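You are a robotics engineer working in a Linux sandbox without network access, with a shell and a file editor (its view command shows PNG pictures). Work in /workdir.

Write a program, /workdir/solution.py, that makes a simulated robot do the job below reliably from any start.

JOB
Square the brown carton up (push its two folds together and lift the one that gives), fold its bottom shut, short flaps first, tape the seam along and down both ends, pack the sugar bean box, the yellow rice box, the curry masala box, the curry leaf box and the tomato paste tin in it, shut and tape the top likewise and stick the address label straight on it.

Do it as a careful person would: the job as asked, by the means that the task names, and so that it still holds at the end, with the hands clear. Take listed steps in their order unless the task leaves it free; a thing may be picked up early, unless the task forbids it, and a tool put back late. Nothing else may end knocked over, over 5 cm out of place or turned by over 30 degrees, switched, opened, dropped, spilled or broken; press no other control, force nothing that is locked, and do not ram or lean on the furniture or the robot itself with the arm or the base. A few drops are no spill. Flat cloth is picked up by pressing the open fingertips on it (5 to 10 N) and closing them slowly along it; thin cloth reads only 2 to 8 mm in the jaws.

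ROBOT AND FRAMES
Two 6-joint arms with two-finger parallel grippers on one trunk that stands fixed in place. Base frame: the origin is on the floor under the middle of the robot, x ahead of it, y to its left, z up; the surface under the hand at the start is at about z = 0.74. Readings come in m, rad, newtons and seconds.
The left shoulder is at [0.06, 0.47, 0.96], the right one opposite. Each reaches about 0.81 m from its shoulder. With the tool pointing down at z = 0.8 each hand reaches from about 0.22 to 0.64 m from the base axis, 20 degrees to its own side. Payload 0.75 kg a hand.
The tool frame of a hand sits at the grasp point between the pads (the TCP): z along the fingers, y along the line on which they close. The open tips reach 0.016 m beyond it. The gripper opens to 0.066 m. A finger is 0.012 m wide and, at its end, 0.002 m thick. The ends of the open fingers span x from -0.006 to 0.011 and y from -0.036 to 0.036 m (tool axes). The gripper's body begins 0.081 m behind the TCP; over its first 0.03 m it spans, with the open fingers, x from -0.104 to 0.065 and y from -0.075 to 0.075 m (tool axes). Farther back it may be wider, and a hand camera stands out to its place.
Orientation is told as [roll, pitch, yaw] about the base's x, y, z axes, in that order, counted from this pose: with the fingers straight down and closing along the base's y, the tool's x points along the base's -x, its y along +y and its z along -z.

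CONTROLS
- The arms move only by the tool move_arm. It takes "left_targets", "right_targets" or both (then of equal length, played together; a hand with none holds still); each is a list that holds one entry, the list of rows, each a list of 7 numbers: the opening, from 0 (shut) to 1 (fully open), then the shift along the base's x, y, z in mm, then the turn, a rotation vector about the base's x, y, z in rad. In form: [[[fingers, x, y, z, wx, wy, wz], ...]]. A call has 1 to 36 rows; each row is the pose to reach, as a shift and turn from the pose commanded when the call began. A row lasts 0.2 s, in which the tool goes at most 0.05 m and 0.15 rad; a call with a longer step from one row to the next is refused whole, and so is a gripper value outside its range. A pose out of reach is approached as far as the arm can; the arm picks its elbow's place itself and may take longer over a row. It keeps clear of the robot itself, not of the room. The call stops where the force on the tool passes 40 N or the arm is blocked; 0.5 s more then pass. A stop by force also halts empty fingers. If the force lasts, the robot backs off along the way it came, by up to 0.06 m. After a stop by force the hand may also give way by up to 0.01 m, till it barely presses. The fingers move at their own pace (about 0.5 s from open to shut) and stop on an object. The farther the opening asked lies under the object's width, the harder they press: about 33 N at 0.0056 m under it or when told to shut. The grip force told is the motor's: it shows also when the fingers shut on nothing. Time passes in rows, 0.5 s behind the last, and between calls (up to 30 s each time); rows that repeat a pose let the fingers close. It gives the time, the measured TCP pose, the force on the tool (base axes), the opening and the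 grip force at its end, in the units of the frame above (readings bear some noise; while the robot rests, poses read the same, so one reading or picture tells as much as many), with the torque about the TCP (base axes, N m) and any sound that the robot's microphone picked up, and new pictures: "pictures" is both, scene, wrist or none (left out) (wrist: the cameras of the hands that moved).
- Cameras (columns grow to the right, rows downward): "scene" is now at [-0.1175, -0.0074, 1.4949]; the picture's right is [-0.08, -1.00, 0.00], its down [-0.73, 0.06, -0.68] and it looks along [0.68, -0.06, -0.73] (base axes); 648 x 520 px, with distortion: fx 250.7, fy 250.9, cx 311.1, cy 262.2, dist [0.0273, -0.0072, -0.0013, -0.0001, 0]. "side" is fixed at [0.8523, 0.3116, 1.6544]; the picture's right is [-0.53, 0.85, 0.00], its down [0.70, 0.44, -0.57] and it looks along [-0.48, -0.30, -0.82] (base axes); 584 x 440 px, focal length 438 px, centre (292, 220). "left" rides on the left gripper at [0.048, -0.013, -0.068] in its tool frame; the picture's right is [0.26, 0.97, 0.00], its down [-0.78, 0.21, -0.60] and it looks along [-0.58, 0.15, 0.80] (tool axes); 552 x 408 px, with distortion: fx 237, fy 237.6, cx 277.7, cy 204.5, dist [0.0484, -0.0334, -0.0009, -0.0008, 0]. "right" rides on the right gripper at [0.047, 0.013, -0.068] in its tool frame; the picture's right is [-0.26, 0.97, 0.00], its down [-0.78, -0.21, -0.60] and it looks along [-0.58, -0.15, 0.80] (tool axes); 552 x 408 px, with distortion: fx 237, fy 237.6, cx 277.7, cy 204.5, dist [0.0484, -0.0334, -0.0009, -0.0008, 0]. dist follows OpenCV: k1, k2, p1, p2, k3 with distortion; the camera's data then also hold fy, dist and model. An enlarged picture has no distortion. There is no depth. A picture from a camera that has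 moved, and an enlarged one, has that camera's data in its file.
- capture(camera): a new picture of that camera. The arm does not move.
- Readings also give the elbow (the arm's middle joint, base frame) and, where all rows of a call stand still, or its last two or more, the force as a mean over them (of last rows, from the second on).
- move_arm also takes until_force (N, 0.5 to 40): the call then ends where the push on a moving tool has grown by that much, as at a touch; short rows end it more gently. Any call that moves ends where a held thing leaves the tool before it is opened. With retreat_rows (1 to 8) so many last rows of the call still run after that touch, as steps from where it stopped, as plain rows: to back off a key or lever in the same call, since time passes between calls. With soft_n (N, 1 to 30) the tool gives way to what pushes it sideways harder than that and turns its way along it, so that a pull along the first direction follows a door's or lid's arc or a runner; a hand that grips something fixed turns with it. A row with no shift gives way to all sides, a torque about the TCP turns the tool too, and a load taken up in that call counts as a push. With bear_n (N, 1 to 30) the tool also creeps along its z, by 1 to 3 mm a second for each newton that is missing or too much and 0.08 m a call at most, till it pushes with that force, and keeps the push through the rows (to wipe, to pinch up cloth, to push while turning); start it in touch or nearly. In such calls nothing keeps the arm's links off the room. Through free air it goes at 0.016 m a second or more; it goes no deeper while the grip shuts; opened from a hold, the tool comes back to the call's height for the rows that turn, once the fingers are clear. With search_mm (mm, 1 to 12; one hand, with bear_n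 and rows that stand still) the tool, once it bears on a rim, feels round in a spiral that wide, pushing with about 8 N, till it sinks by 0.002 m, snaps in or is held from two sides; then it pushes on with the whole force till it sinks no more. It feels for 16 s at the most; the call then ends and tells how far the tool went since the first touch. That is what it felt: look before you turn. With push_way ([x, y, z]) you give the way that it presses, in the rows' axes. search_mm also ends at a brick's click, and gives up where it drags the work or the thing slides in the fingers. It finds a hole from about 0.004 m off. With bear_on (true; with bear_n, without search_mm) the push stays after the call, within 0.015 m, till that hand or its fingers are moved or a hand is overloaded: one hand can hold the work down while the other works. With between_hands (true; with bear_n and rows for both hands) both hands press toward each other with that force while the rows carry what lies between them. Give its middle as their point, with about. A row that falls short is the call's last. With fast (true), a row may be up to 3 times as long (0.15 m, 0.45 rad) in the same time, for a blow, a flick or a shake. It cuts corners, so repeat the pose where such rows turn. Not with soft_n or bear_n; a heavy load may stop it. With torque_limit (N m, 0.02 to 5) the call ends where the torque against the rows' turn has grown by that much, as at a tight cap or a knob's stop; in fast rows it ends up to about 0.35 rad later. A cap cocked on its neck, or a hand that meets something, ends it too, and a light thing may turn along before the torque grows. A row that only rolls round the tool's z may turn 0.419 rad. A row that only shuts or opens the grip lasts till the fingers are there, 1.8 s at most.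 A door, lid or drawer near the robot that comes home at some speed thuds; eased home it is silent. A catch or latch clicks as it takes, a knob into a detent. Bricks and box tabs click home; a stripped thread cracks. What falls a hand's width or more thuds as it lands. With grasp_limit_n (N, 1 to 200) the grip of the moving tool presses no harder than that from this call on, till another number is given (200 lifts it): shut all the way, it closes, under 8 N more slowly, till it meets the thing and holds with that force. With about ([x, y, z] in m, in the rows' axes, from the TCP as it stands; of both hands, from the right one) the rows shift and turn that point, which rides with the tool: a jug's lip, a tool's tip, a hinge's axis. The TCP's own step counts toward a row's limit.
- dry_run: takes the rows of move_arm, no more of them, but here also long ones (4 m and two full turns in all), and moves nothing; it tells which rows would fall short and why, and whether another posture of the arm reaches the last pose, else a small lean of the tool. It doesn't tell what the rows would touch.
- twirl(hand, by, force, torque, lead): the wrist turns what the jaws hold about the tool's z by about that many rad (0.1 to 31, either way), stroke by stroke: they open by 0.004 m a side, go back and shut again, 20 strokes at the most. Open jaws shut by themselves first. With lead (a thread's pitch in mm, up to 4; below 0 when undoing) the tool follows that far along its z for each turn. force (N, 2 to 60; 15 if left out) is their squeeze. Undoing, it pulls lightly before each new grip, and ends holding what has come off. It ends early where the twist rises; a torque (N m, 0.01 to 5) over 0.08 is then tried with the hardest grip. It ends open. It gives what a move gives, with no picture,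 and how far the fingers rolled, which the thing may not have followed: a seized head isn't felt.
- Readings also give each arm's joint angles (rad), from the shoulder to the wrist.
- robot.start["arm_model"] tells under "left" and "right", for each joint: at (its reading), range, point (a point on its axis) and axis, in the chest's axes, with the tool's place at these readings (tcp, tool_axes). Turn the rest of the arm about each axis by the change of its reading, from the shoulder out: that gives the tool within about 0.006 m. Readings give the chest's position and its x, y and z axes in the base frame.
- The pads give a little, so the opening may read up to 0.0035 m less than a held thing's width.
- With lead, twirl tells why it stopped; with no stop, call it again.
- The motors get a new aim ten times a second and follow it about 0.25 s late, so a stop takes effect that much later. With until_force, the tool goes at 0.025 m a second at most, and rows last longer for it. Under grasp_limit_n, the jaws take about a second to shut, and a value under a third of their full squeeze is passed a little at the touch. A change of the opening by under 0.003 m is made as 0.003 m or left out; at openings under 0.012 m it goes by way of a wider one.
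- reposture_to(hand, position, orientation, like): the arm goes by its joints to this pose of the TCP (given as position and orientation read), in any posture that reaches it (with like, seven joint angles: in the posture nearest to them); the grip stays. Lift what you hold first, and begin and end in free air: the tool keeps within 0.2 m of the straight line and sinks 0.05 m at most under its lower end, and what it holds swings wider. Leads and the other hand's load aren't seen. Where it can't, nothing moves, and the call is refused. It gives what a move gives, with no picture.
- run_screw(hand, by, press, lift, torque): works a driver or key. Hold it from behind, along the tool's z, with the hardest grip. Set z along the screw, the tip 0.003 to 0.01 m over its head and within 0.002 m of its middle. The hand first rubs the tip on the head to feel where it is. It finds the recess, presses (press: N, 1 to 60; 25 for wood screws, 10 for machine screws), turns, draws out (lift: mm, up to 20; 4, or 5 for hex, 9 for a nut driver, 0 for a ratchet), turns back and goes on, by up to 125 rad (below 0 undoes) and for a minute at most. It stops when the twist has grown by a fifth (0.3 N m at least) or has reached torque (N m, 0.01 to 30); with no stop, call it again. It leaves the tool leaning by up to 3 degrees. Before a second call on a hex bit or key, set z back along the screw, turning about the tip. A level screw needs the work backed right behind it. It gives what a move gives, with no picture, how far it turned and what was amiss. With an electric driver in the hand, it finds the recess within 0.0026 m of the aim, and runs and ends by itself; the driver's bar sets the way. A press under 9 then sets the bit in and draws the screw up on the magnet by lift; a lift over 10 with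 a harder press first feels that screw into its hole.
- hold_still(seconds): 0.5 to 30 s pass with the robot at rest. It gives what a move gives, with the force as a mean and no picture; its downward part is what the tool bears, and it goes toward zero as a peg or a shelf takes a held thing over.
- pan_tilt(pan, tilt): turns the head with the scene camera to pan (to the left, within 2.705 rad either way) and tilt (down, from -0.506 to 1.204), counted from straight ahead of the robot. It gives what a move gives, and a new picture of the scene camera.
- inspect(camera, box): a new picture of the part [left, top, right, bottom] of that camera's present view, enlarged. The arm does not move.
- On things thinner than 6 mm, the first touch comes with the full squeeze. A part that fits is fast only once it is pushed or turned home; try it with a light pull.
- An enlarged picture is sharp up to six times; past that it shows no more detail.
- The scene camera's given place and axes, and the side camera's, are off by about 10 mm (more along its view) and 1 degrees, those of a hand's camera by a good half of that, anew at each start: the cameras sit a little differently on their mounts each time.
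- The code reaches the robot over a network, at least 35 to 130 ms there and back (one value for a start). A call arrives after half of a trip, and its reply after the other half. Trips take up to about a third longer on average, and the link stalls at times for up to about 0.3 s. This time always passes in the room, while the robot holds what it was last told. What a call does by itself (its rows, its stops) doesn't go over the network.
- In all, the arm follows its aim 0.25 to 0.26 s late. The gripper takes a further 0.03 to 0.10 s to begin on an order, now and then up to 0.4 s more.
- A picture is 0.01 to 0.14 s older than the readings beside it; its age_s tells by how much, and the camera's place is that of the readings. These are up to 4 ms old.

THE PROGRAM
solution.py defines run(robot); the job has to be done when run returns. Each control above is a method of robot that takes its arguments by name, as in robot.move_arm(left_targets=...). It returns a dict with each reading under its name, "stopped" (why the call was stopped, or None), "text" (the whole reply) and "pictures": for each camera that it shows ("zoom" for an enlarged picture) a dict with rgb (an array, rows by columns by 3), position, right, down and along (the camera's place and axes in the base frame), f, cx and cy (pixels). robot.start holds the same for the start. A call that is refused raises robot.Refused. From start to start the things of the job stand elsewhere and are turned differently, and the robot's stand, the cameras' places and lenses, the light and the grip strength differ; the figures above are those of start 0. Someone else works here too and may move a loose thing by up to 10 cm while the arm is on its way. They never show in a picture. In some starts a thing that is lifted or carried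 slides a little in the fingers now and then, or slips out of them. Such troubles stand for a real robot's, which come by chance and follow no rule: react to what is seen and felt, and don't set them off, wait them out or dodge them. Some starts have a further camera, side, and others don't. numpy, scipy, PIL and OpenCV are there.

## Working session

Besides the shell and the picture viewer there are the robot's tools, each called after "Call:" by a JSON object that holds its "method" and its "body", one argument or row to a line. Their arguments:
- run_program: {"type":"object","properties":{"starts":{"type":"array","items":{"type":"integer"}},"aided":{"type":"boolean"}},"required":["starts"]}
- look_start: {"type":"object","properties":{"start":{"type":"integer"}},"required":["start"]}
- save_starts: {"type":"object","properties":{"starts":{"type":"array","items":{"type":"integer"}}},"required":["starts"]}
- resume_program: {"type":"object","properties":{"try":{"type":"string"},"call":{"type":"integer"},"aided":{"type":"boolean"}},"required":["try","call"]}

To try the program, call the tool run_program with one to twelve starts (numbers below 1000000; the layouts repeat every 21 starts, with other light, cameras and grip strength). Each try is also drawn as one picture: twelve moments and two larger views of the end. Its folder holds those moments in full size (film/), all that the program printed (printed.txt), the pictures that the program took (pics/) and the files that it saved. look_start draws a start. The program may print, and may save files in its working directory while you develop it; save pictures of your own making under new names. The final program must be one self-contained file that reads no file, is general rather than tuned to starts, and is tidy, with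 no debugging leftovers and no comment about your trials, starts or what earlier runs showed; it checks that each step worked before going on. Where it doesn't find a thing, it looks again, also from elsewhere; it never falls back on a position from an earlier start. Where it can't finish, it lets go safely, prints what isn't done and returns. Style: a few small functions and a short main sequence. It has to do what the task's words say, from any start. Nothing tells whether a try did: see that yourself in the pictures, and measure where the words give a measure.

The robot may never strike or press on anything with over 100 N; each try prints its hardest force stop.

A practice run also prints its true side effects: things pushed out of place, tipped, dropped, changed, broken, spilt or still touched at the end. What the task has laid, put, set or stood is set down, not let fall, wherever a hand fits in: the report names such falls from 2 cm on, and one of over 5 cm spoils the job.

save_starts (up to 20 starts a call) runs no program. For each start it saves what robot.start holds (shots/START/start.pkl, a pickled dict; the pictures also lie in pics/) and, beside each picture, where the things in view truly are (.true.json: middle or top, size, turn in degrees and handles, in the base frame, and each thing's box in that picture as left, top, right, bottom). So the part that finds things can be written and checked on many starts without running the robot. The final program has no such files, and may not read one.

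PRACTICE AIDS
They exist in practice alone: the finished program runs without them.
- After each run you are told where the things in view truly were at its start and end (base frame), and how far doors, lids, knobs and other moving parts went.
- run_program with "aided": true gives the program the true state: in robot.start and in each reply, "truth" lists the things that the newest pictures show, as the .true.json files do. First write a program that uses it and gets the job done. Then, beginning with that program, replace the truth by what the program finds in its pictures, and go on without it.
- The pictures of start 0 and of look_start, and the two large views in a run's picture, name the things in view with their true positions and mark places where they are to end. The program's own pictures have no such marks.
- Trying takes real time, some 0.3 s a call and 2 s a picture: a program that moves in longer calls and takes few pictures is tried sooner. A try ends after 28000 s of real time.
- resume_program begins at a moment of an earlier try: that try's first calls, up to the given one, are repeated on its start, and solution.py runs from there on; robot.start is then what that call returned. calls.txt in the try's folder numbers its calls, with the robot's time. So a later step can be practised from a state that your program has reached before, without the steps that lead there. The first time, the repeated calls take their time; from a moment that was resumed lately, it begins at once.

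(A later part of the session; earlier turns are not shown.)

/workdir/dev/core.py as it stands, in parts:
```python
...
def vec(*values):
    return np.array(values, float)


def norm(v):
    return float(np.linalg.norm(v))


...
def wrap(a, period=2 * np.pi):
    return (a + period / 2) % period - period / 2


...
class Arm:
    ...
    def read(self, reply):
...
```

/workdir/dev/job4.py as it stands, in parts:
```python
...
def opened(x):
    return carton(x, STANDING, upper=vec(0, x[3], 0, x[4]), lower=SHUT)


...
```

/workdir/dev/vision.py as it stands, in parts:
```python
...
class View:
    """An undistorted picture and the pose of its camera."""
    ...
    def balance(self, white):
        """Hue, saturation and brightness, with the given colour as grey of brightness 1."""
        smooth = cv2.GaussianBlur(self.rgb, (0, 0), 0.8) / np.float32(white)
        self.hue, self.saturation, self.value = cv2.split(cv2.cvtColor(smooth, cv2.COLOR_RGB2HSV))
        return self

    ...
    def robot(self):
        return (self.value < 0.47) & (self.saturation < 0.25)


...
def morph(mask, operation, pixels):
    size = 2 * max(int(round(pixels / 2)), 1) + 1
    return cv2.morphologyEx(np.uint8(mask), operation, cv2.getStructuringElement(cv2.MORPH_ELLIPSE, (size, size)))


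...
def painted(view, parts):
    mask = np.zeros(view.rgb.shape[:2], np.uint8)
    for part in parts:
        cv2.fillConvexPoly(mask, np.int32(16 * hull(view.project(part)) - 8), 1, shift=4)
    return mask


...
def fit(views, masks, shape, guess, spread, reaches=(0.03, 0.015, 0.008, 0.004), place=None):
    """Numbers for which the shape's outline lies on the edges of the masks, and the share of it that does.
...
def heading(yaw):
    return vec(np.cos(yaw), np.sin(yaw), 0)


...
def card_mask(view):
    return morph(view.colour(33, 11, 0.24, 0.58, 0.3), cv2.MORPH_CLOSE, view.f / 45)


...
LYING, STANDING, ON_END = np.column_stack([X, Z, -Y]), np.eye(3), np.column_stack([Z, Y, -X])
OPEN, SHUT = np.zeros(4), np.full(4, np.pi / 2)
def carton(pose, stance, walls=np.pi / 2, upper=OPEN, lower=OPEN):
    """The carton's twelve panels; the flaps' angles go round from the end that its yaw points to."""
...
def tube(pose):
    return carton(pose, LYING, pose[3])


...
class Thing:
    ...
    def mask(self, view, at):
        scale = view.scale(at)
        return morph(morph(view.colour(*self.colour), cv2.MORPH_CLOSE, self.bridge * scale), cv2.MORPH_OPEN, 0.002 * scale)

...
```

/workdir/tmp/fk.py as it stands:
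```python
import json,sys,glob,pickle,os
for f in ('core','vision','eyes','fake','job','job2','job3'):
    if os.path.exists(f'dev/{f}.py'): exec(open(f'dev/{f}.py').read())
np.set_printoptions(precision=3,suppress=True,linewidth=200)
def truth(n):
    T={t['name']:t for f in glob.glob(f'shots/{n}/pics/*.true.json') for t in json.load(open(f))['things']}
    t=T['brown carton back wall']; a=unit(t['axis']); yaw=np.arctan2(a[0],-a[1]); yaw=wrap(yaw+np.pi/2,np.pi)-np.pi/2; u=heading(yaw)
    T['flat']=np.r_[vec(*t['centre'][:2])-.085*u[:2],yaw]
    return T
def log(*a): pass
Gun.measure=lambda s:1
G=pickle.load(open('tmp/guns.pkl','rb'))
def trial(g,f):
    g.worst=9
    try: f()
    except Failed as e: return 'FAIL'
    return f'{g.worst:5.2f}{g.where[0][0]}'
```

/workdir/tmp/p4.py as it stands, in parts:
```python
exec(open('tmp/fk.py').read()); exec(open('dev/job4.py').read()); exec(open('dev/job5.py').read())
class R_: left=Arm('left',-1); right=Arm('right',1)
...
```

```bash
cd /workdir && for n in 1 2 5; do echo == $n; awk '/checkpoint.*tape1/{exit} 1' runs/069_start$n/log.txt | grep -v "rip\|^\[[0-9]*\] *[lr] p\|^[0-9]* (\|shut r\|hold l\|over r\|down r\|text:\|checkpoint" | cut -c1-140; done
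```

```text
== 1
calibration 0.78 24 [ 0.4259  0.0381 -1.5817]
[ 0.6444  0.3448 -0.0113] [ 0.3825 -0.313   0.1575]
[84] down l p[0.409 0.264 0.756] dp[ 1 -4  4] dR[-0.3 -0.3  0.3] f[-6  2 11] w0.0 q[0.4 0.5 2.  0.6 0.6 1.5]
-0.0004 [0.0008, 0.0025] [ 3.3 -4.6  8. ] [ 1.4  1.6 -4.4]
0.0004 [-0.0, -0.001] [-4.2  2.   4.7] [-3.6 -3.7  1.7]
0.0033 [-0.0001, -0.0013] [-8.   7.9 10.1] [-4.3 -2.6  1.5]
0.0045 [-0.0003, -0.0004] [-6.6  8.5  7.4] [-5.5 -4.1  1.5]
0.0052 [-0.0002, -0.0003] [-7.8 12.1 10.4] [-5.4 -4.8  1.4]
0.0118 [-0.0003, -0.0046] [-7.3 15.7 12. ] [ -4.7 -12.4   2. ]
0.0148 [-0.0003, -0.0023] [-7.3 18.3 13.2] [ -0.9 -13.7  -4.5]
[93] push l p[0.411 0.257 0.756] dp[ 3 17  0] dR[0.6 0.1 0.9] f[-7 18 13] w0.0 q[0.4 0.5 2.  0.5 0.6 1.6]
[93] push r p[ 0.405 -0.177  0.76 ] dp[  1 -13  -8] dR[-1.2  1.  -0.3] f[ -1 -14  -4] w0.0 q[0.6 0.6 1.8 0.4 0.6 1.8]
[95]  kw=178 lbf=0 ltf=0 lw=2 rbf=-0 rtf=-0 rw=2 ([0.432, 0.127, 0.744], -91.0, 1)
[97]  kw=178 lbf=0 ltf=0 lw=2 rbf=-0 rtf=-0 rw=2 ([0.432, 0.127, 0.748], -91.0, 2)
[99]  kw=178 lbf=0 ltf=0 lw=2 rbf=-0 rtf=-0 rw=2 ([0.433, 0.128, 0.752], -91.0, 4)
[100] 22 l p[0.413 0.26  0.756] dp[ 2 14 -2] dR[0.8 0.  0.4] f[ 5 10  0] w0.0 q[0.4 0.5 2.  0.6 0.6 1.5]
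[100] 22 r p[ 0.411 -0.17   0.811] dp[  6 -16  -4] dR[-1.3  0.6 -0.6] f[  0 -14  -2] w0.0 q[0.6 0.5 1.8 0.4 0.7 1.9]
locate [0.4313 0.0414] [-90.7  15.2] 0.26
[101]  kw=178 lbf=0 ltf=0 lw=2 rbf=-0 rtf=-0 rw=2 ([0.432, 0.13, 0.758], -90.0, 8)
[114] down l p[0.414 0.272 0.756] dp[ 1 -4  4] dR[-0.4 -0.4  0.1] f[-4  0 12] w0.0 q[0.4 0.5 2.  0.6 0.6 1.4]
-0.0011 [0.0003, 0.0001] [ 4.8 -5.6  7.6] [-4.9 -3.7  2.3]
0.0014 [-0.0003, 0.0013] [-8.2  5.7  8.4] [-5.  -3.8  2.7]
0.0029 [-0.0003, -0.0] [-6.1  7.5  6.7] [-4.6 -3.5  1.8]
0.0027 [-0.0, -0.0007] [-5.6  4.5  4.8] [-4.6 -3.6  2.3]
0.0042 [-0.0003, -0.0009] [-5.1  6.2  5. ] [-5.3 -6.5  3.8]
0.0083 [-0.0004, -0.0007] [-6.4 11.3  5.7] [ -4.8 -10.3   3.3]
0.016 [-0.0003, -0.0008] [-8.5 20.   8.7] [ -6.  -19.8   7.7]
0.0189 [-0.0004, -0.0008] [-9.2 23.5 11.3] [ -8.  -22.8   9.6]
[124] push l p[0.418 0.266 0.756] dp[ 6 21 -2] dR[1.  0.2 1.3] f[-9 24 11] w0.0 q[0.4 0.5 1.9 0.5 0.6 1.5]
[124] push r p[ 0.408 -0.169  0.763] dp[  6 -17  -3] dR[-1.4  0.5 -0.8] f[ -8 -23  10] w0.0 q[0.6 0.6 1.8 0.4 0.6 1.9]
[126]  fbf=0 kw=176 lbf=0 lw=4 rbf=0 rtf=0 rw=4 ([0.443, 0.134, 0.742], -91.0, 0)
[128]  fbf=0 kw=174 lbf=0 lw=6 rbf=0 rtf=0 rw=6 ([0.443, 0.134, 0.742], -91.0, 0)
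[130]  kw=169 lbf=0 ltf=0 lw=11 rbf=0 rtf=0 rw=11 ([0.444, 0.134, 0.742], -91.0, 0)
[131] 22 l p[0.422 0.265 0.756] dp[ 4 13 -1] dR[ 0.6 -0.1  0.7] f[6 8 5] w0.0 q[0.4 0.6 1.9 0.6 0.6 1.5]
[131] 22 r p[ 0.418 -0.16   0.814] dp[  9 -17  -4] dR[-1.4  0.  -1.1] f[  0 -15  -1] w0.0 q[0.6 0.5 1.7 0.3 0.8 2. ]
locate [0.4431 0.0515] [-91.2  19.6] 0.73
[132]  fbf=0 kw=160 lbf=0 ltf=0 lw=20 rbf=0 rw=20 ([0.444, 0.134, 0.742], -90.0, 0)
[133] 87 l p[0.419 0.221 0.77 ] dp[ 3  7 -4] dR[0.6 0.1 0.2] f[2 4 0] w0.0 q[0.4 0.6 1.9 1.  0.7 1.1]
[133] 87 r p[ 0.415 -0.057  0.927] dp[ 4 -1  9] dR[ 0.9 -0.8 -0.2] f[-4 -7  6] w0.0 q[0.8 0.5 1.3 0.2 1.1 2.3]
[134]  kbf=0 kw=88 lbf=0 ltf=0 lw=92 rbf=0 rtf=0 rw=92 ([0.443, 0.087, 0.752], -90.0, 5)
[137] 135 r p[0.417 0.068 0.878] dp[3 2 8] dR[ 0.5 -0.4 -0.3] f[ -6 -10   4] w0.0 q[0.9 1.1 0.4 0.2 1.4 2.5]
[138]  fbf=0 ftf=0 kbf=0 ktf=0 kw=45 rbf=0 rtf=0 rw=135 ([0.443, 0.087, 0.742], -89.0, 0)
locate [0.4427 0.0889] [-89.8  94. ] 0.75
[143]  kbf=0 ktf=0 kw=87 lbf=0 ltf=0 lw=93 ([0.443, 0.088, 0.742], -89.0, 0)
pitch 20 0.24 0.36
[154] pinch l p[0.329 0.209 0.857] dp[ 0 -2 -1] dR[-0.5  0.2 -0. ] f[-2  4  4] w0.0022 q[ 1.3  0.4  2.4 -1.7  1.1  2.8]
[154] pinch r p[ 0.33  -0.033  0.857] dp[ 1  0 -2] dR[-0.4  0.   0.2] f[-2 -4  2] w0.0026 q[ 1.4  0.7  1.7 -1.5  1.2  2.3]
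[155] stood l p[0.373 0.097 1.   ] dp[-2  1 10] dR[-0.7 -0.6 -0.2] f[ 4 -6  3] w0.0022 q[0.8 0.7 0.8 0.3 1.9 0.8]
[155] stood r p[ 0.377 -0.146  0.993] dp[2 1 3] dR[ 0.5 -0.3 -0. ] f[ 3  2 10] w0.0026 q[0.7 0.5 1.1 0.2 1.8 0.7]
locate [ 0.3611 -0.0416] [161.9] 0.55
[163]  fbf=0 ftf=1 kbf=0 kw=92 lbf=0 rbf=1 rw=88 ([0.335, -0.121, 0.876], -19.0, 90)
[171] held fbf=0 kw=93 lbf=148 ltf=0 lw=87 rbf=152 rtf=0 rw=87 ([0.329, -0.117, 0.876], -20.0, 90)
locate [ 0.3597 -0.0408] [160.] 0.59
[176]  fbf=0 ftf=-0 kbf=0 kw=92 lbf=99 rbf=99 rw=88 ([0.329, -0.119, 0.876], -20.0, 90)
[182] held fbf=84 ftf=1 kbf=79 kw=92 lbf=91 lw=88 rbf=93 rw=88 ([0.329, -0.12, 0.876], -20.0, 90)
locate [ 0.3614 -0.0435] [159.7] 0.65
[187]  fbf=50 ftf=1 kbf=48 kw=92 lbf=90 rbf=93 rw=88 ([0.328, -0.121, 0.876], -20.0, 90)
gun [8.7 1.4 1.5] [-0.   0.6 -0.1] 0.39
gun [ 2.4 -0.2 -2.1] [ 0.   1.4 -0.1] 0.55
[243] gun [[[0.467, -0.281, 0.777], 7.0, 2]]
[246] gun [[[0.468, -0.278, 0.769], 8.0, 0]]
locate [ 0.3605 -0.0459] [159.9] 0.63
[250]  fbf=89 ftf=1 kbf=90 kw=92 lbf=91 rbf=93 rw=88 ([0.328, -0.124, 0.876], -20.0, 90)
== 2
calibration 0.79 24 [ 0.3747 -0.0937 -1.3985]
[ 0.6341  0.0834 -0.2525] [ 0.3006 -0.477   6.1435]
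[84] down l p[0.314 0.127 0.756] dp[-1 -2  4] dR[-0.1  0.1 -0.2] f[-5 11 18] w0.0 q[0.9 0.5 2.  0.5 0.4 2.2]
-0.0002 [0.0, -0.0012] [-5.5 -1.3  7.1] [ 1.  -0.1  1.3]
0.0008 [-0.0003, 0.0004] [-7.5  7.2  9.5] [ 2.6  0.6 -2.9]
0.0022 [-0.0004, 0.0004] [-9.2 12.8 14.9] [-1.7 -0.3  0.1]
0.0035 [-0.0001, -0.0006] [-7.5 13.2 13.3] [-3.8 -2.4  2.5]
0.0047 [-0.0001, -0.0] [-6.5 14.  12.1] [-3.4 -5.9  1.5]
0.0087 [-0.0003, -0.0009] [-9.6 18.9 16.6] [ -2.  -11.6   3. ]
0.0146 [-0.0003, -0.0021] [-10.4  25.1  18.7] [  1.4 -17.3   1. ]
[93] push l p[0.323 0.118 0.756] dp[ 3 14 -1] dR[1.5 0.9 0.6] f[-10  25  19] w0.0 q[0.9 0.5 1.9 0.4 0.4 2.3]
[93] push r p[ 0.394 -0.312  0.759] dp[  4 -15  -4] dR[-0.9 -0.1 -0.9] f[  1 -17   1] w0.0 q[0.3 0.5 2.1 0.5 0.6 1.3]
[95]  fbf=0 kbf=0 ktf=0 kw=176 lbf=0 ltf=0 lw=4 ([0.367, -0.012, 0.742], -81.0, 0)
[97]  fbf=0 kbf=0 kw=172 lbf=0 ltf=0 lw=8 rbf=-0 ([0.367, -0.013, 0.742], -81.0, 0)
[99]  fbf=0 kbf=0 kw=167 lbf=0 ltf=0 lw=13 rbf=-0 ([0.367, -0.013, 0.742], -81.0, 0)
[100] 22 l p[0.326 0.116 0.756] dp[ 1  9 -1] dR[ 1.1  0.5 -0.1] f[0 6 2] w0.0 q[0.8 0.5 1.9 0.4 0.4 2.2]
[100] 22 r p[ 0.396 -0.304  0.813] dp[  6 -14  -1] dR[-0.7 -0.6 -1. ] f[  1 -16  -2] w0.0 q[0.3 0.3 2.1 0.4 0.7 1.4]
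locate [ 0.3798 -0.0908] [-80.8  19.8] 0.77
[101]  fbf=0 kbf=0 ktf=0 kw=160 lbf=0 ltf=0 lw=20 rbf=-0 ([0.368, -0.013, 0.742], -81.0, 0)
[102] 87 l p[0.333 0.078 0.763] dp[  1  10 -10] dR[1.5 0.5 0.1] f[ 1  5 -2] w0.0 q[0.8 0.6 2.  1.1 0.3 1.5]
[102] 87 r p[ 0.38  -0.201  0.926] dp[ 5  0 12] dR[ 1.4 -1.4 -0.4] f[-4 -6 16] w0.0 q[0.6 0.2 1.8 0.4 1.  1.8]
[103]  fbf=0 kbf=0 kw=91 lbf=0 ltf=0 lw=89 rbf=-0 rtf=-0 ([0.376, -0.055, 0.748], -81.0, 3)
[106] 135 r p[ 0.355 -0.081  0.868] dp[ 1 -1  2] dR[ 0.3 -0.1 -0. ] f[-3 -7  7] w0.0 q[0.8 0.5 1.6 0.3 0.9 2. ]
[107]  fbf=0 ftf=0 kbf=0 ktf=0 kw=45 rbf=-0 rtf=-0 rw=135 ([0.374, -0.053, 0.742], -81.0, 0)
locate [ 0.3735 -0.0441] [-81.   92.9] 0.9
[112]  kbf=0 kw=87 ltf=-0 lw=93 rbf=-0 rtf=-0 rw=93 ([0.375, -0.05, 0.742], -81.0, 0)
pitch 33 0.19 0.22
[122] pinch l p[0.243 0.058 0.861] dp[ 1  0 -2] dR[ 0.2 -0.  -0.4] f[0 0 4] w0.0023 q[ 1.5  0.6  1.7 -1.1  1.3  2.3]
[122] pinch r p[ 0.281 -0.182  0.862] dp[ 1  0 -1] dR[-0.4  0.   0. ] f[-1 -4  1] w0.0026 q[ 1.4  0.2  2.4 -1.6  0.9  2.5]
[123] stood l p[0.338 0.097 0.998] dp[-1  0  8] dR[-0.5 -0.6 -0.2] f[ 6 -7  1] w0.0023 q[0.8 0.7 0.8 0.4 2.  0.9]
[123] stood r p[ 0.338 -0.146  0.991] dp[0 1 1] dR[ 0.2 -0.1  0.1] f[3 2 7] w0.0023 q[0.7 0.5 1.1 0.4 1.9 0.7]
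locate [ 0.3586 -0.0466] [159.1] 0.7
[131]  fbf=0 ftf=1 kbf=0 kw=89 rbf=1 rw=91 ([0.33, -0.129, 0.876], -22.0, 90)
[139] held fbf=-1 kw=93 lbf=139 ltf=0 lw=87 rbf=155 rtf=-0 rw=87 ([0.32, -0.12, 0.876], -22.0, 90)
locate [ 0.3601 -0.042 ] [157.8] 0.62
[144]  fbf=-1 ftf=0 kbf=-2 kw=92 rbf=96 rw=88 ([0.321, -0.12, 0.876], -23.0, 90)
[150] held fbf=82 ftf=1 kbf=82 kw=90 lbf=89 lw=90 rbf=96 rw=90 ([0.325, -0.122, 0.876], -23.0, 90)
locate [ 0.3601 -0.0402] [157.3] 0.73
[155]  fbf=50 ftf=0 kbf=49 kw=90 lbf=88 rbf=95 ([0.326, -0.12, 0.876], -23.0, 90)
gun [1.4 0.4 0.5] [-0.  -2.5 -0. ] 0.41
gun [ 1.  0. -1.] [ 0.1  0.9 -0. ] 0.76
[210] gun [[[0.388, -0.476, 0.777], -12.0, 5]]
[213] gun [[[0.388, -0.476, 0.77], -12.0, 2]]
locate [ 0.3592 -0.043 ] [157.4] 0.71
[217]  fbf=90 ftf=2 kw=91 lbf=91 rbf=95 rw=89 ([0.324, -0.123, 0.876], -23.0, 90)
== 5
calibration 0.75 24 [ 0.4588  0.0051 -1.4097]
[ 0.6678  0.1764 -0.6056] [ 0.3569 -0.4452  0.4628]
[83] down l p[0.404 0.225 0.756] dp[ 1 -4  4] dR[-0.4 -0.6 -0.6] f[-4  1  7] w0.0 q[0.5 0.5 2.  0.6 0.5 1.7]
-0.0012 [0.0008, -0.0009] [ 4.1 -6.1  9.1] [-3.8 -1.9  1.6]
0.0008 [0.0003, -0.0014] [-4.   1.7  4. ] [-5.7 -2.8  1.7]
0.0021 [-0.0013, 0.0002] [-7.8  6.6  8.8] [-5.  -3.   0.9]
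0.0037 [-0.0009, 0.0005] [-5.4  5.2  2.9] [-4.7 -2.5  2.6]
0.0043 [-0.0011, -0.001] [-6.4  7.7  5.8] [-5.8 -5.8  1.5]
0.0081 [-0.0011, -0.0002] [-7.1  8.9  4.7] [-5.3 -7.1  2.5]
0.0147 [-0.0011, -0.002] [-9.2 16.9  7.4] [ -5.1 -12.7   1.9]
[92] push l p[0.407 0.217 0.755] dp[ 0 15 -4] dR[1.2 0.9 1.2] f[-9 17  7] w0.0 q[0.5 0.6 1.9 0.5 0.5 1.9]
[92] push r p[ 0.477 -0.212  0.758] dp[  6 -14  -5] dR[-0.8  0.3 -0.6] f[ -5 -13   2] w0.0 q[0.4 0.7 1.6 0.4 0.8 1.6]
[94]  fbf=0 kbf=0 kw=177 lbf=0 ltf=0 lw=3 rbf=-0 ([0.456, 0.085, 0.742], -82.0, 0)
[96]  fbf=0 kbf=0 kw=172 lbf=0 ltf=0 lw=8 rbf=-0 ([0.457, 0.084, 0.742], -82.0, 0)
[98]  fbf=0 kbf=0 kw=168 lbf=0 ltf=0 lw=12 rbf=-0 ([0.457, 0.084, 0.742], -81.0, 0)
[99] 22 l p[0.41  0.216 0.755] dp[ 1  9 -1] dR[0.9 0.3 0.7] f[ 4  4 -1] w0.0 q[0.5 0.6 1.9 0.5 0.5 1.8]
[99] 22 r p[ 0.481 -0.203  0.813] dp[  8 -14  -1] dR[-1.  -0.3 -1.3] f[ 1 -9 -2] w0.0 q[0.5 0.6 1.5 0.4 0.9 1.7]
locate [0.465  0.0092] [-80.9  19.7] 0.72
[100]  fbf=0 kbf=0 ktf=0 kw=160 lbf=0 ltf=0 lw=20 rbf=-0 ([0.458, 0.084, 0.742], -81.0, 0)
[101] 87 l p[0.415 0.176 0.766] dp[-1  9 -7] dR[1.1 0.9 0.6] f[ 1  3 -1] w0.0 q[0.5 0.6 1.9 1.1 0.5 1.3]
[101] 87 r p[ 0.465 -0.103  0.925] dp[ 6 -2 12] dR[ 0.8 -1.1 -0.7] f[-5 -6  8] w0.0 q[0.6 0.6 1.2 0.3 1.2 2. ]
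[102]  fbf=0 kbf=0 kw=91 lbf=0 ltf=0 lw=89 rbf=-0 rw=89 ([0.464, 0.041, 0.75], -81.0, 4)
[105] 135 r p[0.443 0.022 0.877] dp[ 4  1 11] dR[ 0.7 -0.7 -0.3] f[ -9 -12   8] w0.0 q[0.8 1.  0.7 0.3 1.3 2.2]
[106]  fbf=0 ftf=0 kbf=0 ktf=0 kw=45 rbf=-0 rtf=-0 rw=135 ([0.466, 0.036, 0.742], -80.0, 0)
locate [0.4586 0.0431] [-79.8  93. ] 0.77
[111]  kbf=0 kw=87 lbf=-0 ltf=0 lw=93 rbf=0 rw=93 ([0.465, 0.034, 0.742], -80.0, 0)
pitch 26 0.13 0.23
[123] pinch l p[0.323 0.144 0.861] dp[-2  1 -3] dR[ 0.8 -0.2 -0.4] f[ 1 -1  2] w0.0023 q[ 1.3  0.5  2.  -1.3  1.2  2.5]
[123] pinch r p[ 0.368 -0.098  0.861] dp[ 0 -1 -2] dR[-0.2 -0.2  0.2] f[0 0 2] w0.0026 q[ 1.2  0.5  2.  -1.8  0.9  2.5]
[124] stood l p[0.379 0.096 0.992] dp[-1 -1  2] dR[-0.4 -0.4 -0.5] f[ 9 -9  2] w0.0023 q[0.7 0.8 0.6 0.3 2.  0.8]
[124] stood r p[ 0.379 -0.147  0.992] dp[-1  0  2] dR[-0.1 -0.3  0.4] f[2 3 2] w0.0023 q[0.7 0.6 1.  0.3 1.9 0.7]
locate [ 0.357  -0.0448] [160.6] 0.7
[132]  fbf=0 ftf=0 kbf=0 kw=90 lbf=-0 rbf=-0 rw=90 ([0.335, -0.129, 0.876], -21.0, 90)
[140] held fbf=-1 kw=93 lbf=144 ltf=-0 lw=87 rbf=150 rtf=0 rw=87 ([0.328, -0.121, 0.876], -21.0, 90)
locate [ 0.3599 -0.0407] [159.7] 0.58
[145]  fbf=-1 ftf=1 kbf=-1 kw=92 lbf=97 rbf=98 rw=88 ([0.328, -0.123, 0.876], -21.0, 90)
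[151] held fbf=82 ftf=2 kbf=79 kw=92 lbf=90 lw=88 rbf=92 rw=88 ([0.328, -0.124, 0.876], -21.0, 90)
locate [ 0.3599 -0.0408] [160.] 0.67
[156]  fbf=50 ftf=1 kbf=48 kw=92 lbf=89 rbf=92 rtf=0 ([0.328, -0.122, 0.876], -21.0, 90)
gun [4.8 1.2 2.7] [-0.1 -2.6  0. ] 0.43
gun [-0.4 -0.1 -1.1] [-0.   0.6 -0.1] 0.6
[207] gun [[[0.427, -0.395, 0.783], 24.0, 11]]
[210] gun [[[0.43, -0.396, 0.776], 25.0, 11]]
locate [ 0.3595 -0.042 ] [160.4] 0.61
[214]  fbf=90 ftf=1 kbf=90 kw=92 lbf=90 rbf=92 rw=88 ([0.329, -0.125, 0.876], -21.0, 90)
```

```bash
cd /workdir && grep -n -A14 "^yellow rice box \[0.3789" runs/069_start1/log.txt | cut -c1-150; grep "RETRY" runs/069_start[125]/log.txt | cut -c1-130; python3 - <<'E'
exec(open('tmp/fk.py').read())
for n,p in enumerate(G) if not isinstance(G,dict) else G.items():
    p=np.array(p); h=heading(p[2]); tcp=vec(*p[:2],.775)-.04*h; w=tcp-.2*(.69*h-.72*Z); s=vec(.06,-.47,.96)
    print(n,p[:2],np.degrees(wrap(p[2])).round(),round(norm(w-s),3),round(norm((w-s)[:2]),3))
E
```

```text
150:yellow rice box [0.3789 0.386  1.1281] left 0.01
151-  seen [0.3769 0.3859 1.1399] 0.9724770642201835
152-[326] yellow rice box [[[0.375, 0.389, 0.761], -114.0, 0]]
153-[330] down l p[0.375 0.384 0.777] dp[-1  0  1] dR[-0.  -0.3  0.2] f[2 0 3] w0.0653 q[ 0.2  0.4  2.2  0.3  0.7 -2.1]
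154-[332]  STOP stopped in row 8 (left hand): the held thing left the tool; the commanded pose is now the measured one
155-RETRY stopped in row 8 (left hand): the held thing left the tool; the commanded pose is now the measured one
156-yellow rice box [0.3833 0.3931 1.13  ] left 0.01
157-  seen [0.381  0.3926 1.1405] 0.9545454545454546
158-[341] yellow rice box [[[0.379, 0.396, 0.761], -114.0, 0]]
159-[345] down l p[0.379 0.392 0.777] dp[-1  1  1] dR[-0.1  0.1 -0.1] f[2 1 3] w0.0659 q[ 0.1  0.4  2.2  0.3  0.7 -2.1]
160-drop 0.0078
161-[353] set l p[ 0.331 -0.061  0.792] dp[ 2  0 -1] dR[-0.1 -0.4  0.3] f[ 3 -3  3] w0.055 q[ 1.1  1.   0.8 -0.1  1.3  2.4]
162-locate [ 0.3358 -0.0839] [169.1  10.8 -43.5] 0.1
163-[357]  fbf=89 ftf=-1 lbf=90 ltf=18 lw=88 ([0.493, -0.174, 0.863], 61.0, 88)
164-curry masala box [0.5231 0.2971 1.2979] left 0.01
runs/069_start1/log.txt:RETRY the yellow rice box was not where it had been seen
runs/069_start1/log.txt:RETRY stopped in row 8 (left hand): the held thing left the tool; the commanded pose is now the measured o
runs/069_start1/log.txt:RETRY there is no room to grip the tomato paste tin
runs/069_start1/log.txt:RETRY there is no room to grip the tomato paste tin
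runs/069_start1/log.txt:RETRY there is no room to grip the tomato paste tin
runs/069_start1/log.txt:RETRY there is no room to grip the tomato paste tin
runs/069_start2/log.txt:RETRY stopped in row 2 (left hand): the force on the tool passed its limit at 44 N (the readings are from 
runs/069_start2/log.txt:RETRY the yellow rice box was not where it had been seen
runs/069_start2/log.txt:RETRY stopped in row 10 (right hand): the force on the tool passed its limit at 46 N (the readings are fro
runs/069_start2/log.txt:RETRY the right arm did not reach its posture
runs/069_start2/log.txt:RETRY the right arm did not reach its posture
runs/069_start2/log.txt:RETRY the right arm did not reach its posture
runs/069_start5/log.txt:RETRY stopped in row 12 (left hand): the force on the tool passed its limit at 40 N (the readings are from
0 [ 0.363 -0.45 ] 20.0 0.146 0.14
1 [ 0.354 -0.291] 11.0 0.193 0.188
2 [ 0.288 -0.477] -8.0 0.069 0.055
3 [ 0.403 -0.366] 13.0 0.186 0.181
4 [ 0.297 -0.437] 11.0 0.074 0.062
5 [ 0.351 -0.457] 26.0 0.153 0.147
6 [ 0.431 -0.514] 35.0 0.273 0.27
7 [ 0.379 -0.376] 14.0 0.16 0.155
8 [ 0.333 -0.363] 9.0 0.132 0.125
9 [ 0.333 -0.399] 13.0 0.112 0.105
10 [ 0.377 -0.394] 21.0 0.157 0.152
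11 [ 0.336 -0.365] 10.0 0.132 0.125
12 [ 0.39  -0.463] 22.0 0.181 0.176
13 [ 0.424 -0.461] 28.0 0.223 0.219
14 [ 0.427 -0.354] 18.0 0.211 0.207
15 [ 0.507 -0.438] 12.0 0.276 0.273
16 [ 0.311 -0.351] 8.0 0.128 0.121
17 [ 0.394 -0.312] 15.0 0.201 0.197
18 [ 0.423 -0.348] 22.0 0.209 0.205
19 [ 0.437 -0.448] 36.0 0.25 0.247
```

```bash
cd /workdir && python3 - <<'E'
import glob,cv2,numpy as np
fs=sorted(glob.glob('runs/069_start1/fit*.png'))[:10]+sorted(glob.glob('runs/069_start5/fit*.png'))[2:7]
ims=[cv2.putText(cv2.resize(cv2.imread(f),(320,256),interpolation=cv2.INTER_AREA),f[14:],(3,14),0,.5,(0,255,255),1) for f in fs]
cv2.imwrite('tmp/m.png',np.vstack([np.hstack(ims[i:i+5]) for i in range(0,15,5)]))
E
```

```text
(no output)
```

View /workdir/tmp/m.png

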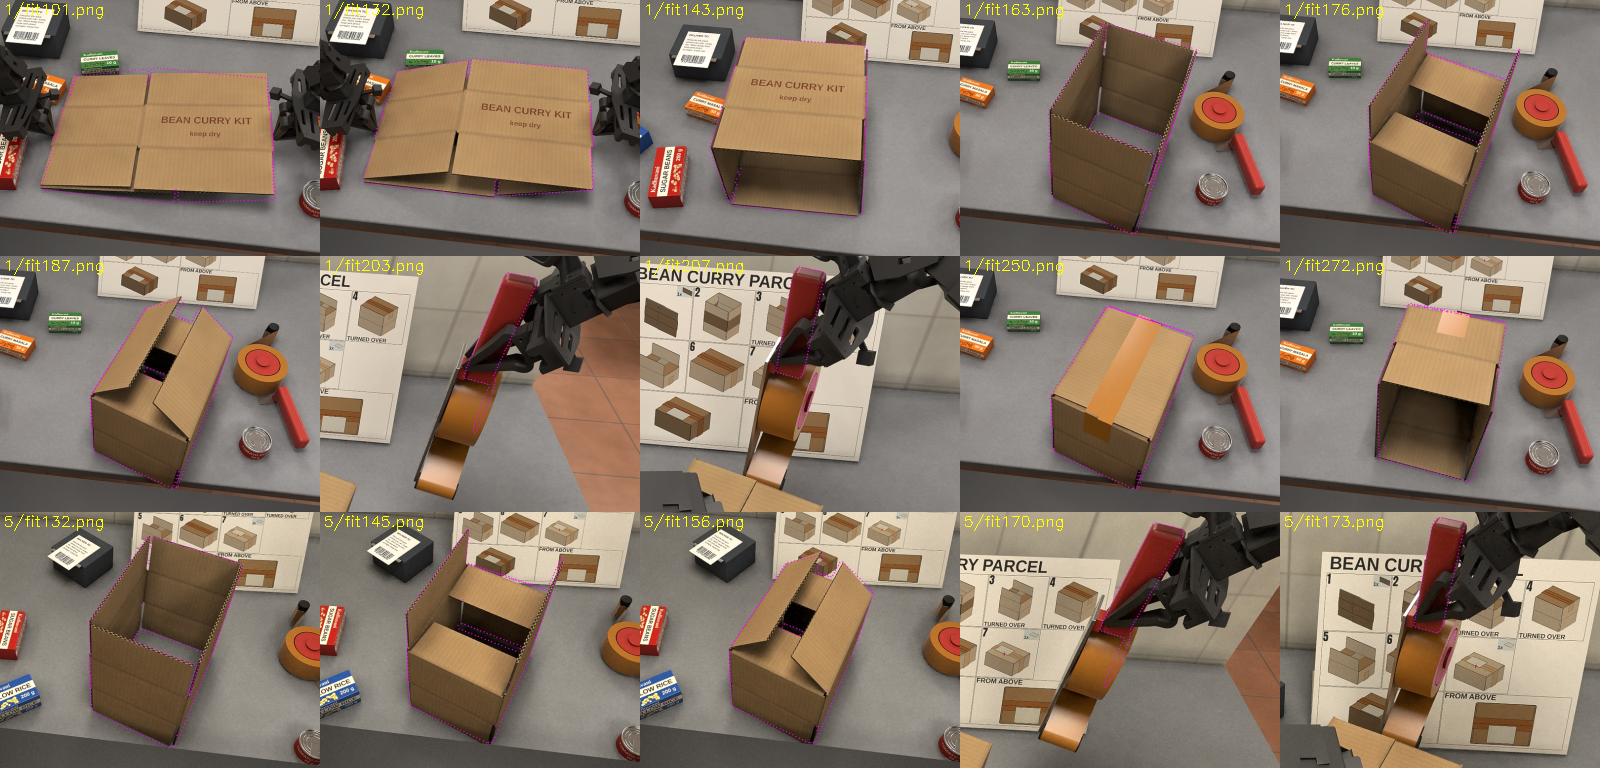

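```bash
cd /workdir && cat > tmp/v.py <<'E'
exec(open('tmp/fk.py').read()); exec(open('dev/job4.py').read())
def load(f,cam='scene'):
    d=pickle.load(open(f,'rb')); v=View.__new__(View); v.__dict__.update(d['view']); v.rgb=np.float32(v.rgb); v.balance(d['white'][cam]); return v,d
def tile(ims,cols,W=320):
    ims=[cv2.resize(i,(W,int(W*.8)),interpolation=cv2.INTER_AREA) for i in ims]
    while len(ims)%cols: ims.append(ims[0]*0)
    cv2.imwrite('tmp/m.png',np.vstack([np.hstack(ims[i:i+cols]) for i in range(0,len(ims),cols)]))
def tint(v,mask,txt=''):
    im=np.clip(v.rgb*1.2,0,255).astype(np.uint8)[...,::-1].copy(); im[mask>0]=im[mask>0]*.5+(0,110,0)
    return cv2.putText(im,txt,(5,28),0,.9,(0,255,255),2)
E
cat > tmp/t1.py <<'E'
exec(open('tmp/v.py').read())
ims=[]
for f in ['069_start1/v163','069_start1/v250','069_start1/v272','069_start5/v234','069_start2/v239','069_start2/v217','068_start0/v514','062_start0/v298','062_start0/v390','069_start5/v156']:
    v,d=load(glob.glob('runs/'+f+'*box.pkl')[0]); ims.append(tint(v,card_mask(v),f[4:]))
tile(ims,5)
E
python3 tmp/t1.py
```

```text
(no output)
```

View /workdir/tmp/m.png

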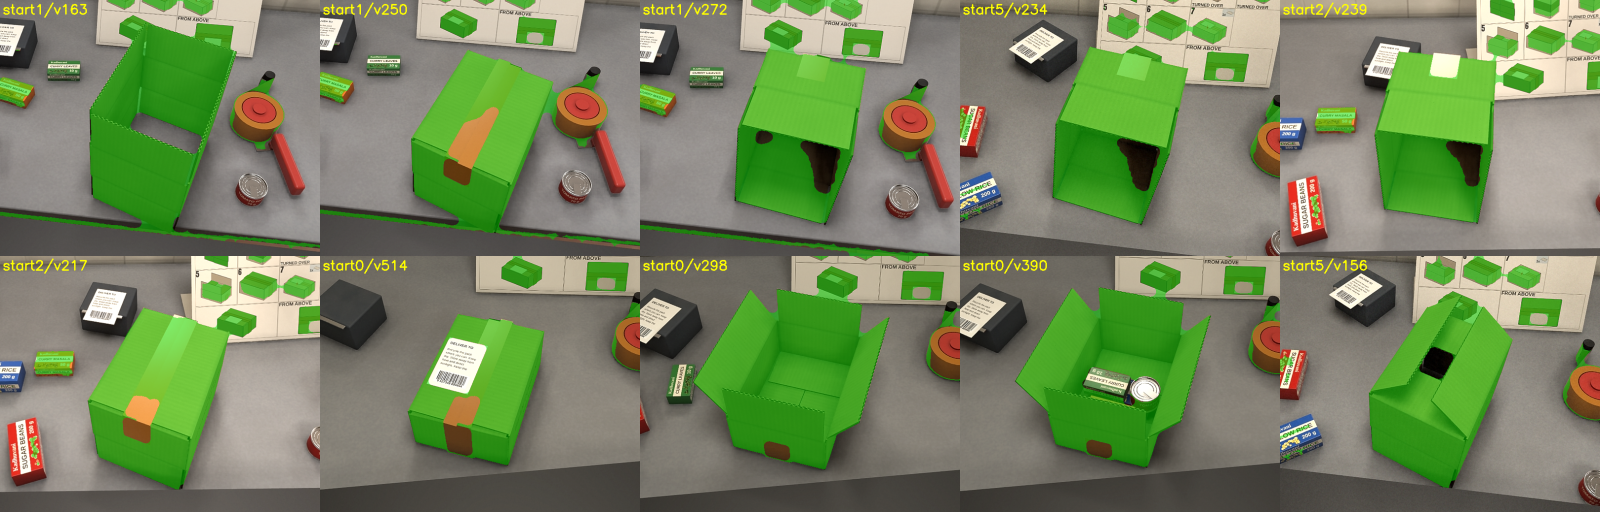

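```bash
cd /workdir && grep -h "out of reach" runs/*/log.txt | sed 's/.*text: //' | sed 's/[0-9]\+/N/g' | cut -c1-210 | sort | uniq -c | sort -rn | head -12; grep -h "STOP" runs/*/log.txt | sed 's/.*STOP //; s/[0-9]\+/N/g' | cut -c1-90| sort | uniq -c | sort -rn | head; grep -h "REFUSED" runs/*/log.txt | sed 's/.*REFUSED //; s/[0-9]\+/N/g' | cut -c1-130| sort | uniq -c | sort -rn | head
cat > tmp/t2.py <<'E'
exec(open('tmp/v.py').read())
import time
def agreement(view, mask, parts):
    model, scale, seen = painted(view, parts), view.scale(np.concatenate(parts).mean(0)), ~view.robot()
    inner = morph(model, cv2.MORPH_ERODE, 0.008 * scale); 
    rim = (inner > morph(model, cv2.MORPH_ERODE, 0.04 * scale)) & seen
    ring = (morph(model, cv2.MORPH_DILATE, 0.04 * scale) > morph(model, cv2.MORPH_DILATE, 0.008 * scale)) & seen
    return mask[rim].mean() - mask[ring].mean()
S={'tube':lambda x:tube(np.r_[x,np.pi/2]),'stand':lambda x:carton(x,STANDING),'short':lambda x:carton(x,STANDING,upper=np.radians([95,0,95,0])),'long':lambda x:carton(x,STANDING,upper=np.radians([95,50,95,50])),
'shut':lambda x:carton(x,STANDING,upper=SHUT),'end':lambda x:carton(x,ON_END,upper=SHUT),'open':lambda x:opened(np.r_[x,-.6,-.6]),'done':lambda x:carton(x,STANDING,upper=SHUT,lower=SHUT)}
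print(list(S))
for f in sorted(glob.glob('runs/069_start1/v*box.pkl'))[2:9]+sorted(glob.glob('runs/069_start5/v*box.pkl'))[1:7]+['runs/062_start0/v298_box.pkl','runs/068_start0/v514_box.pkl']:
    v,d=load(f); m=card_mask(v); out=[]; t0=time.time()
    for k,s in S.items():
        x,sup=fit([v],[m],s,d['x'][:3],vec(.03,.03,.15),(0.06, 0.03, 0.015, 0.008, 0.004)); out.append(f'{agreement(v,m,s(x)):.2f}/{sup:.2f}')
    print(f[9:20],*out,round(time.time()-t0))
E
python3 tmp/t2.py
```

```text
      7 ["right hand out of reach, approached as far as the arm can: row N (row N: the arm would meet the robot's body; short by N.N m and N.N rad)"]
      2 ['right hand out of reach, approached as far as the arm can: row N (row N: joint N at its end (N is at the shoulder); short by N.N m and N.N rad)']
      2 ["left hand out of reach, approached as far as the arm can: row N (row N: the arm would meet the robot's body; short by N.N m and N.N rad)", "right hand out of reach, approached as far as the arm ca
      1 ['left hand out of reach, approached as far as the arm can: row N (row N: joint N at its end (N is at the shoulder); short by N.N m and N.N rad)', 'right hand out of reach, approached as far as the arm can: row
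     18 stopped in row N (left hand): the force on the tool passed its limit at N N (the readings 
     10 stopped in row N (right hand): the force on the tool passed its limit at N N (the readings
      4 stopped in row N (right hand): the arm was blocked (hand on something outside); the comman
      4 stopped in row N (left hand): the arm was blocked (hand on something outside); the command
      1 stopped in row N (right hand): the arm was blocked; the commanded pose is now the measured
      1 stopped in row N (left hand): the held thing left the tool; the commanded pose is now the 
      5 reposture_to it found no way there; nothing moved
['tube', 'stand', 'short', 'long', 'shut', 'end', 'open', 'done']
start1/v143 0.87/0.57 0.46/0.18 0.58/0.23 0.47/0.31 0.46/0.38 0.49/0.31 0.54/0.23 0.25/0.11 1
start1/v163 0.29/0.23 0.88/0.56 0.49/0.34 0.45/0.25 0.55/0.34 0.59/0.21 0.28/0.11 0.36/0.19 1
start1/v176 0.44/0.25 0.60/0.47 0.79/0.59 0.58/0.35 0.76/0.48 0.84/0.62 0.49/0.27 0.49/0.39 1
start1/v187 0.21/0.09 0.36/0.23 0.63/0.33 0.91/0.64 0.89/0.50 0.67/0.31 0.40/0.09 0.40/0.20 1
start1/v250 0.30/0.19 0.29/0.18 0.64/0.32 0.73/0.50 0.92/0.62 0.70/0.42 0.51/0.11 0.43/0.41 1
start1/v272 0.42/0.20 0.56/0.14 0.81/0.14 0.55/0.13 0.58/0.21 0.90/0.37 0.49/0.14 0.42/0.35 1
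start1/v293 0.15/0.20 0.22/0.08 0.16/0.06 0.13/0.08 0.05/0.06 0.12/0.15 0.18/0.08 0.14/0.06 1
start5/v111 0.90/0.62 0.63/0.23 0.67/0.37 0.56/0.26 0.54/0.35 0.39/0.16 0.69/0.37 0.53/0.33 1
start5/v132 0.36/0.14 0.88/0.70 0.65/0.46 0.54/0.39 0.65/0.38 0.73/0.28 0.43/0.21 0.62/0.29 1
start5/v145 0.39/0.19 0.62/0.47 0.73/0.58 0.58/0.35 0.73/0.38 0.77/0.38 0.49/0.27 0.60/0.22 1
start5/v156 0.32/0.19 0.45/0.30 0.60/0.33 0.88/0.62 0.88/0.54 0.60/0.27 0.40/0.11 0.60/0.21 1
start5/v214 0.46/0.28 0.45/0.29 0.67/0.32 0.85/0.52 0.92/0.61 0.69/0.31 0.46/0.13 0.34/0.33 1
start5/v234 0.42/0.24 0.68/0.23 0.81/0.37 0.66/0.31 0.60/0.47 0.92/0.44 0.40/0.24 0.57/0.11 1
start0/v298 0.57/0.24 0.45/0.14 0.60/0.20 0.38/0.10 0.47/0.25 0.56/0.30 0.91/0.79 0.43/0.13 1
start0/v514 0.29/0.19 0.48/0.25 0.47/0.24 0.41/0.26 0.41/0.20 0.28/0.23 0.21/0.12 0.85/0.81 1
```

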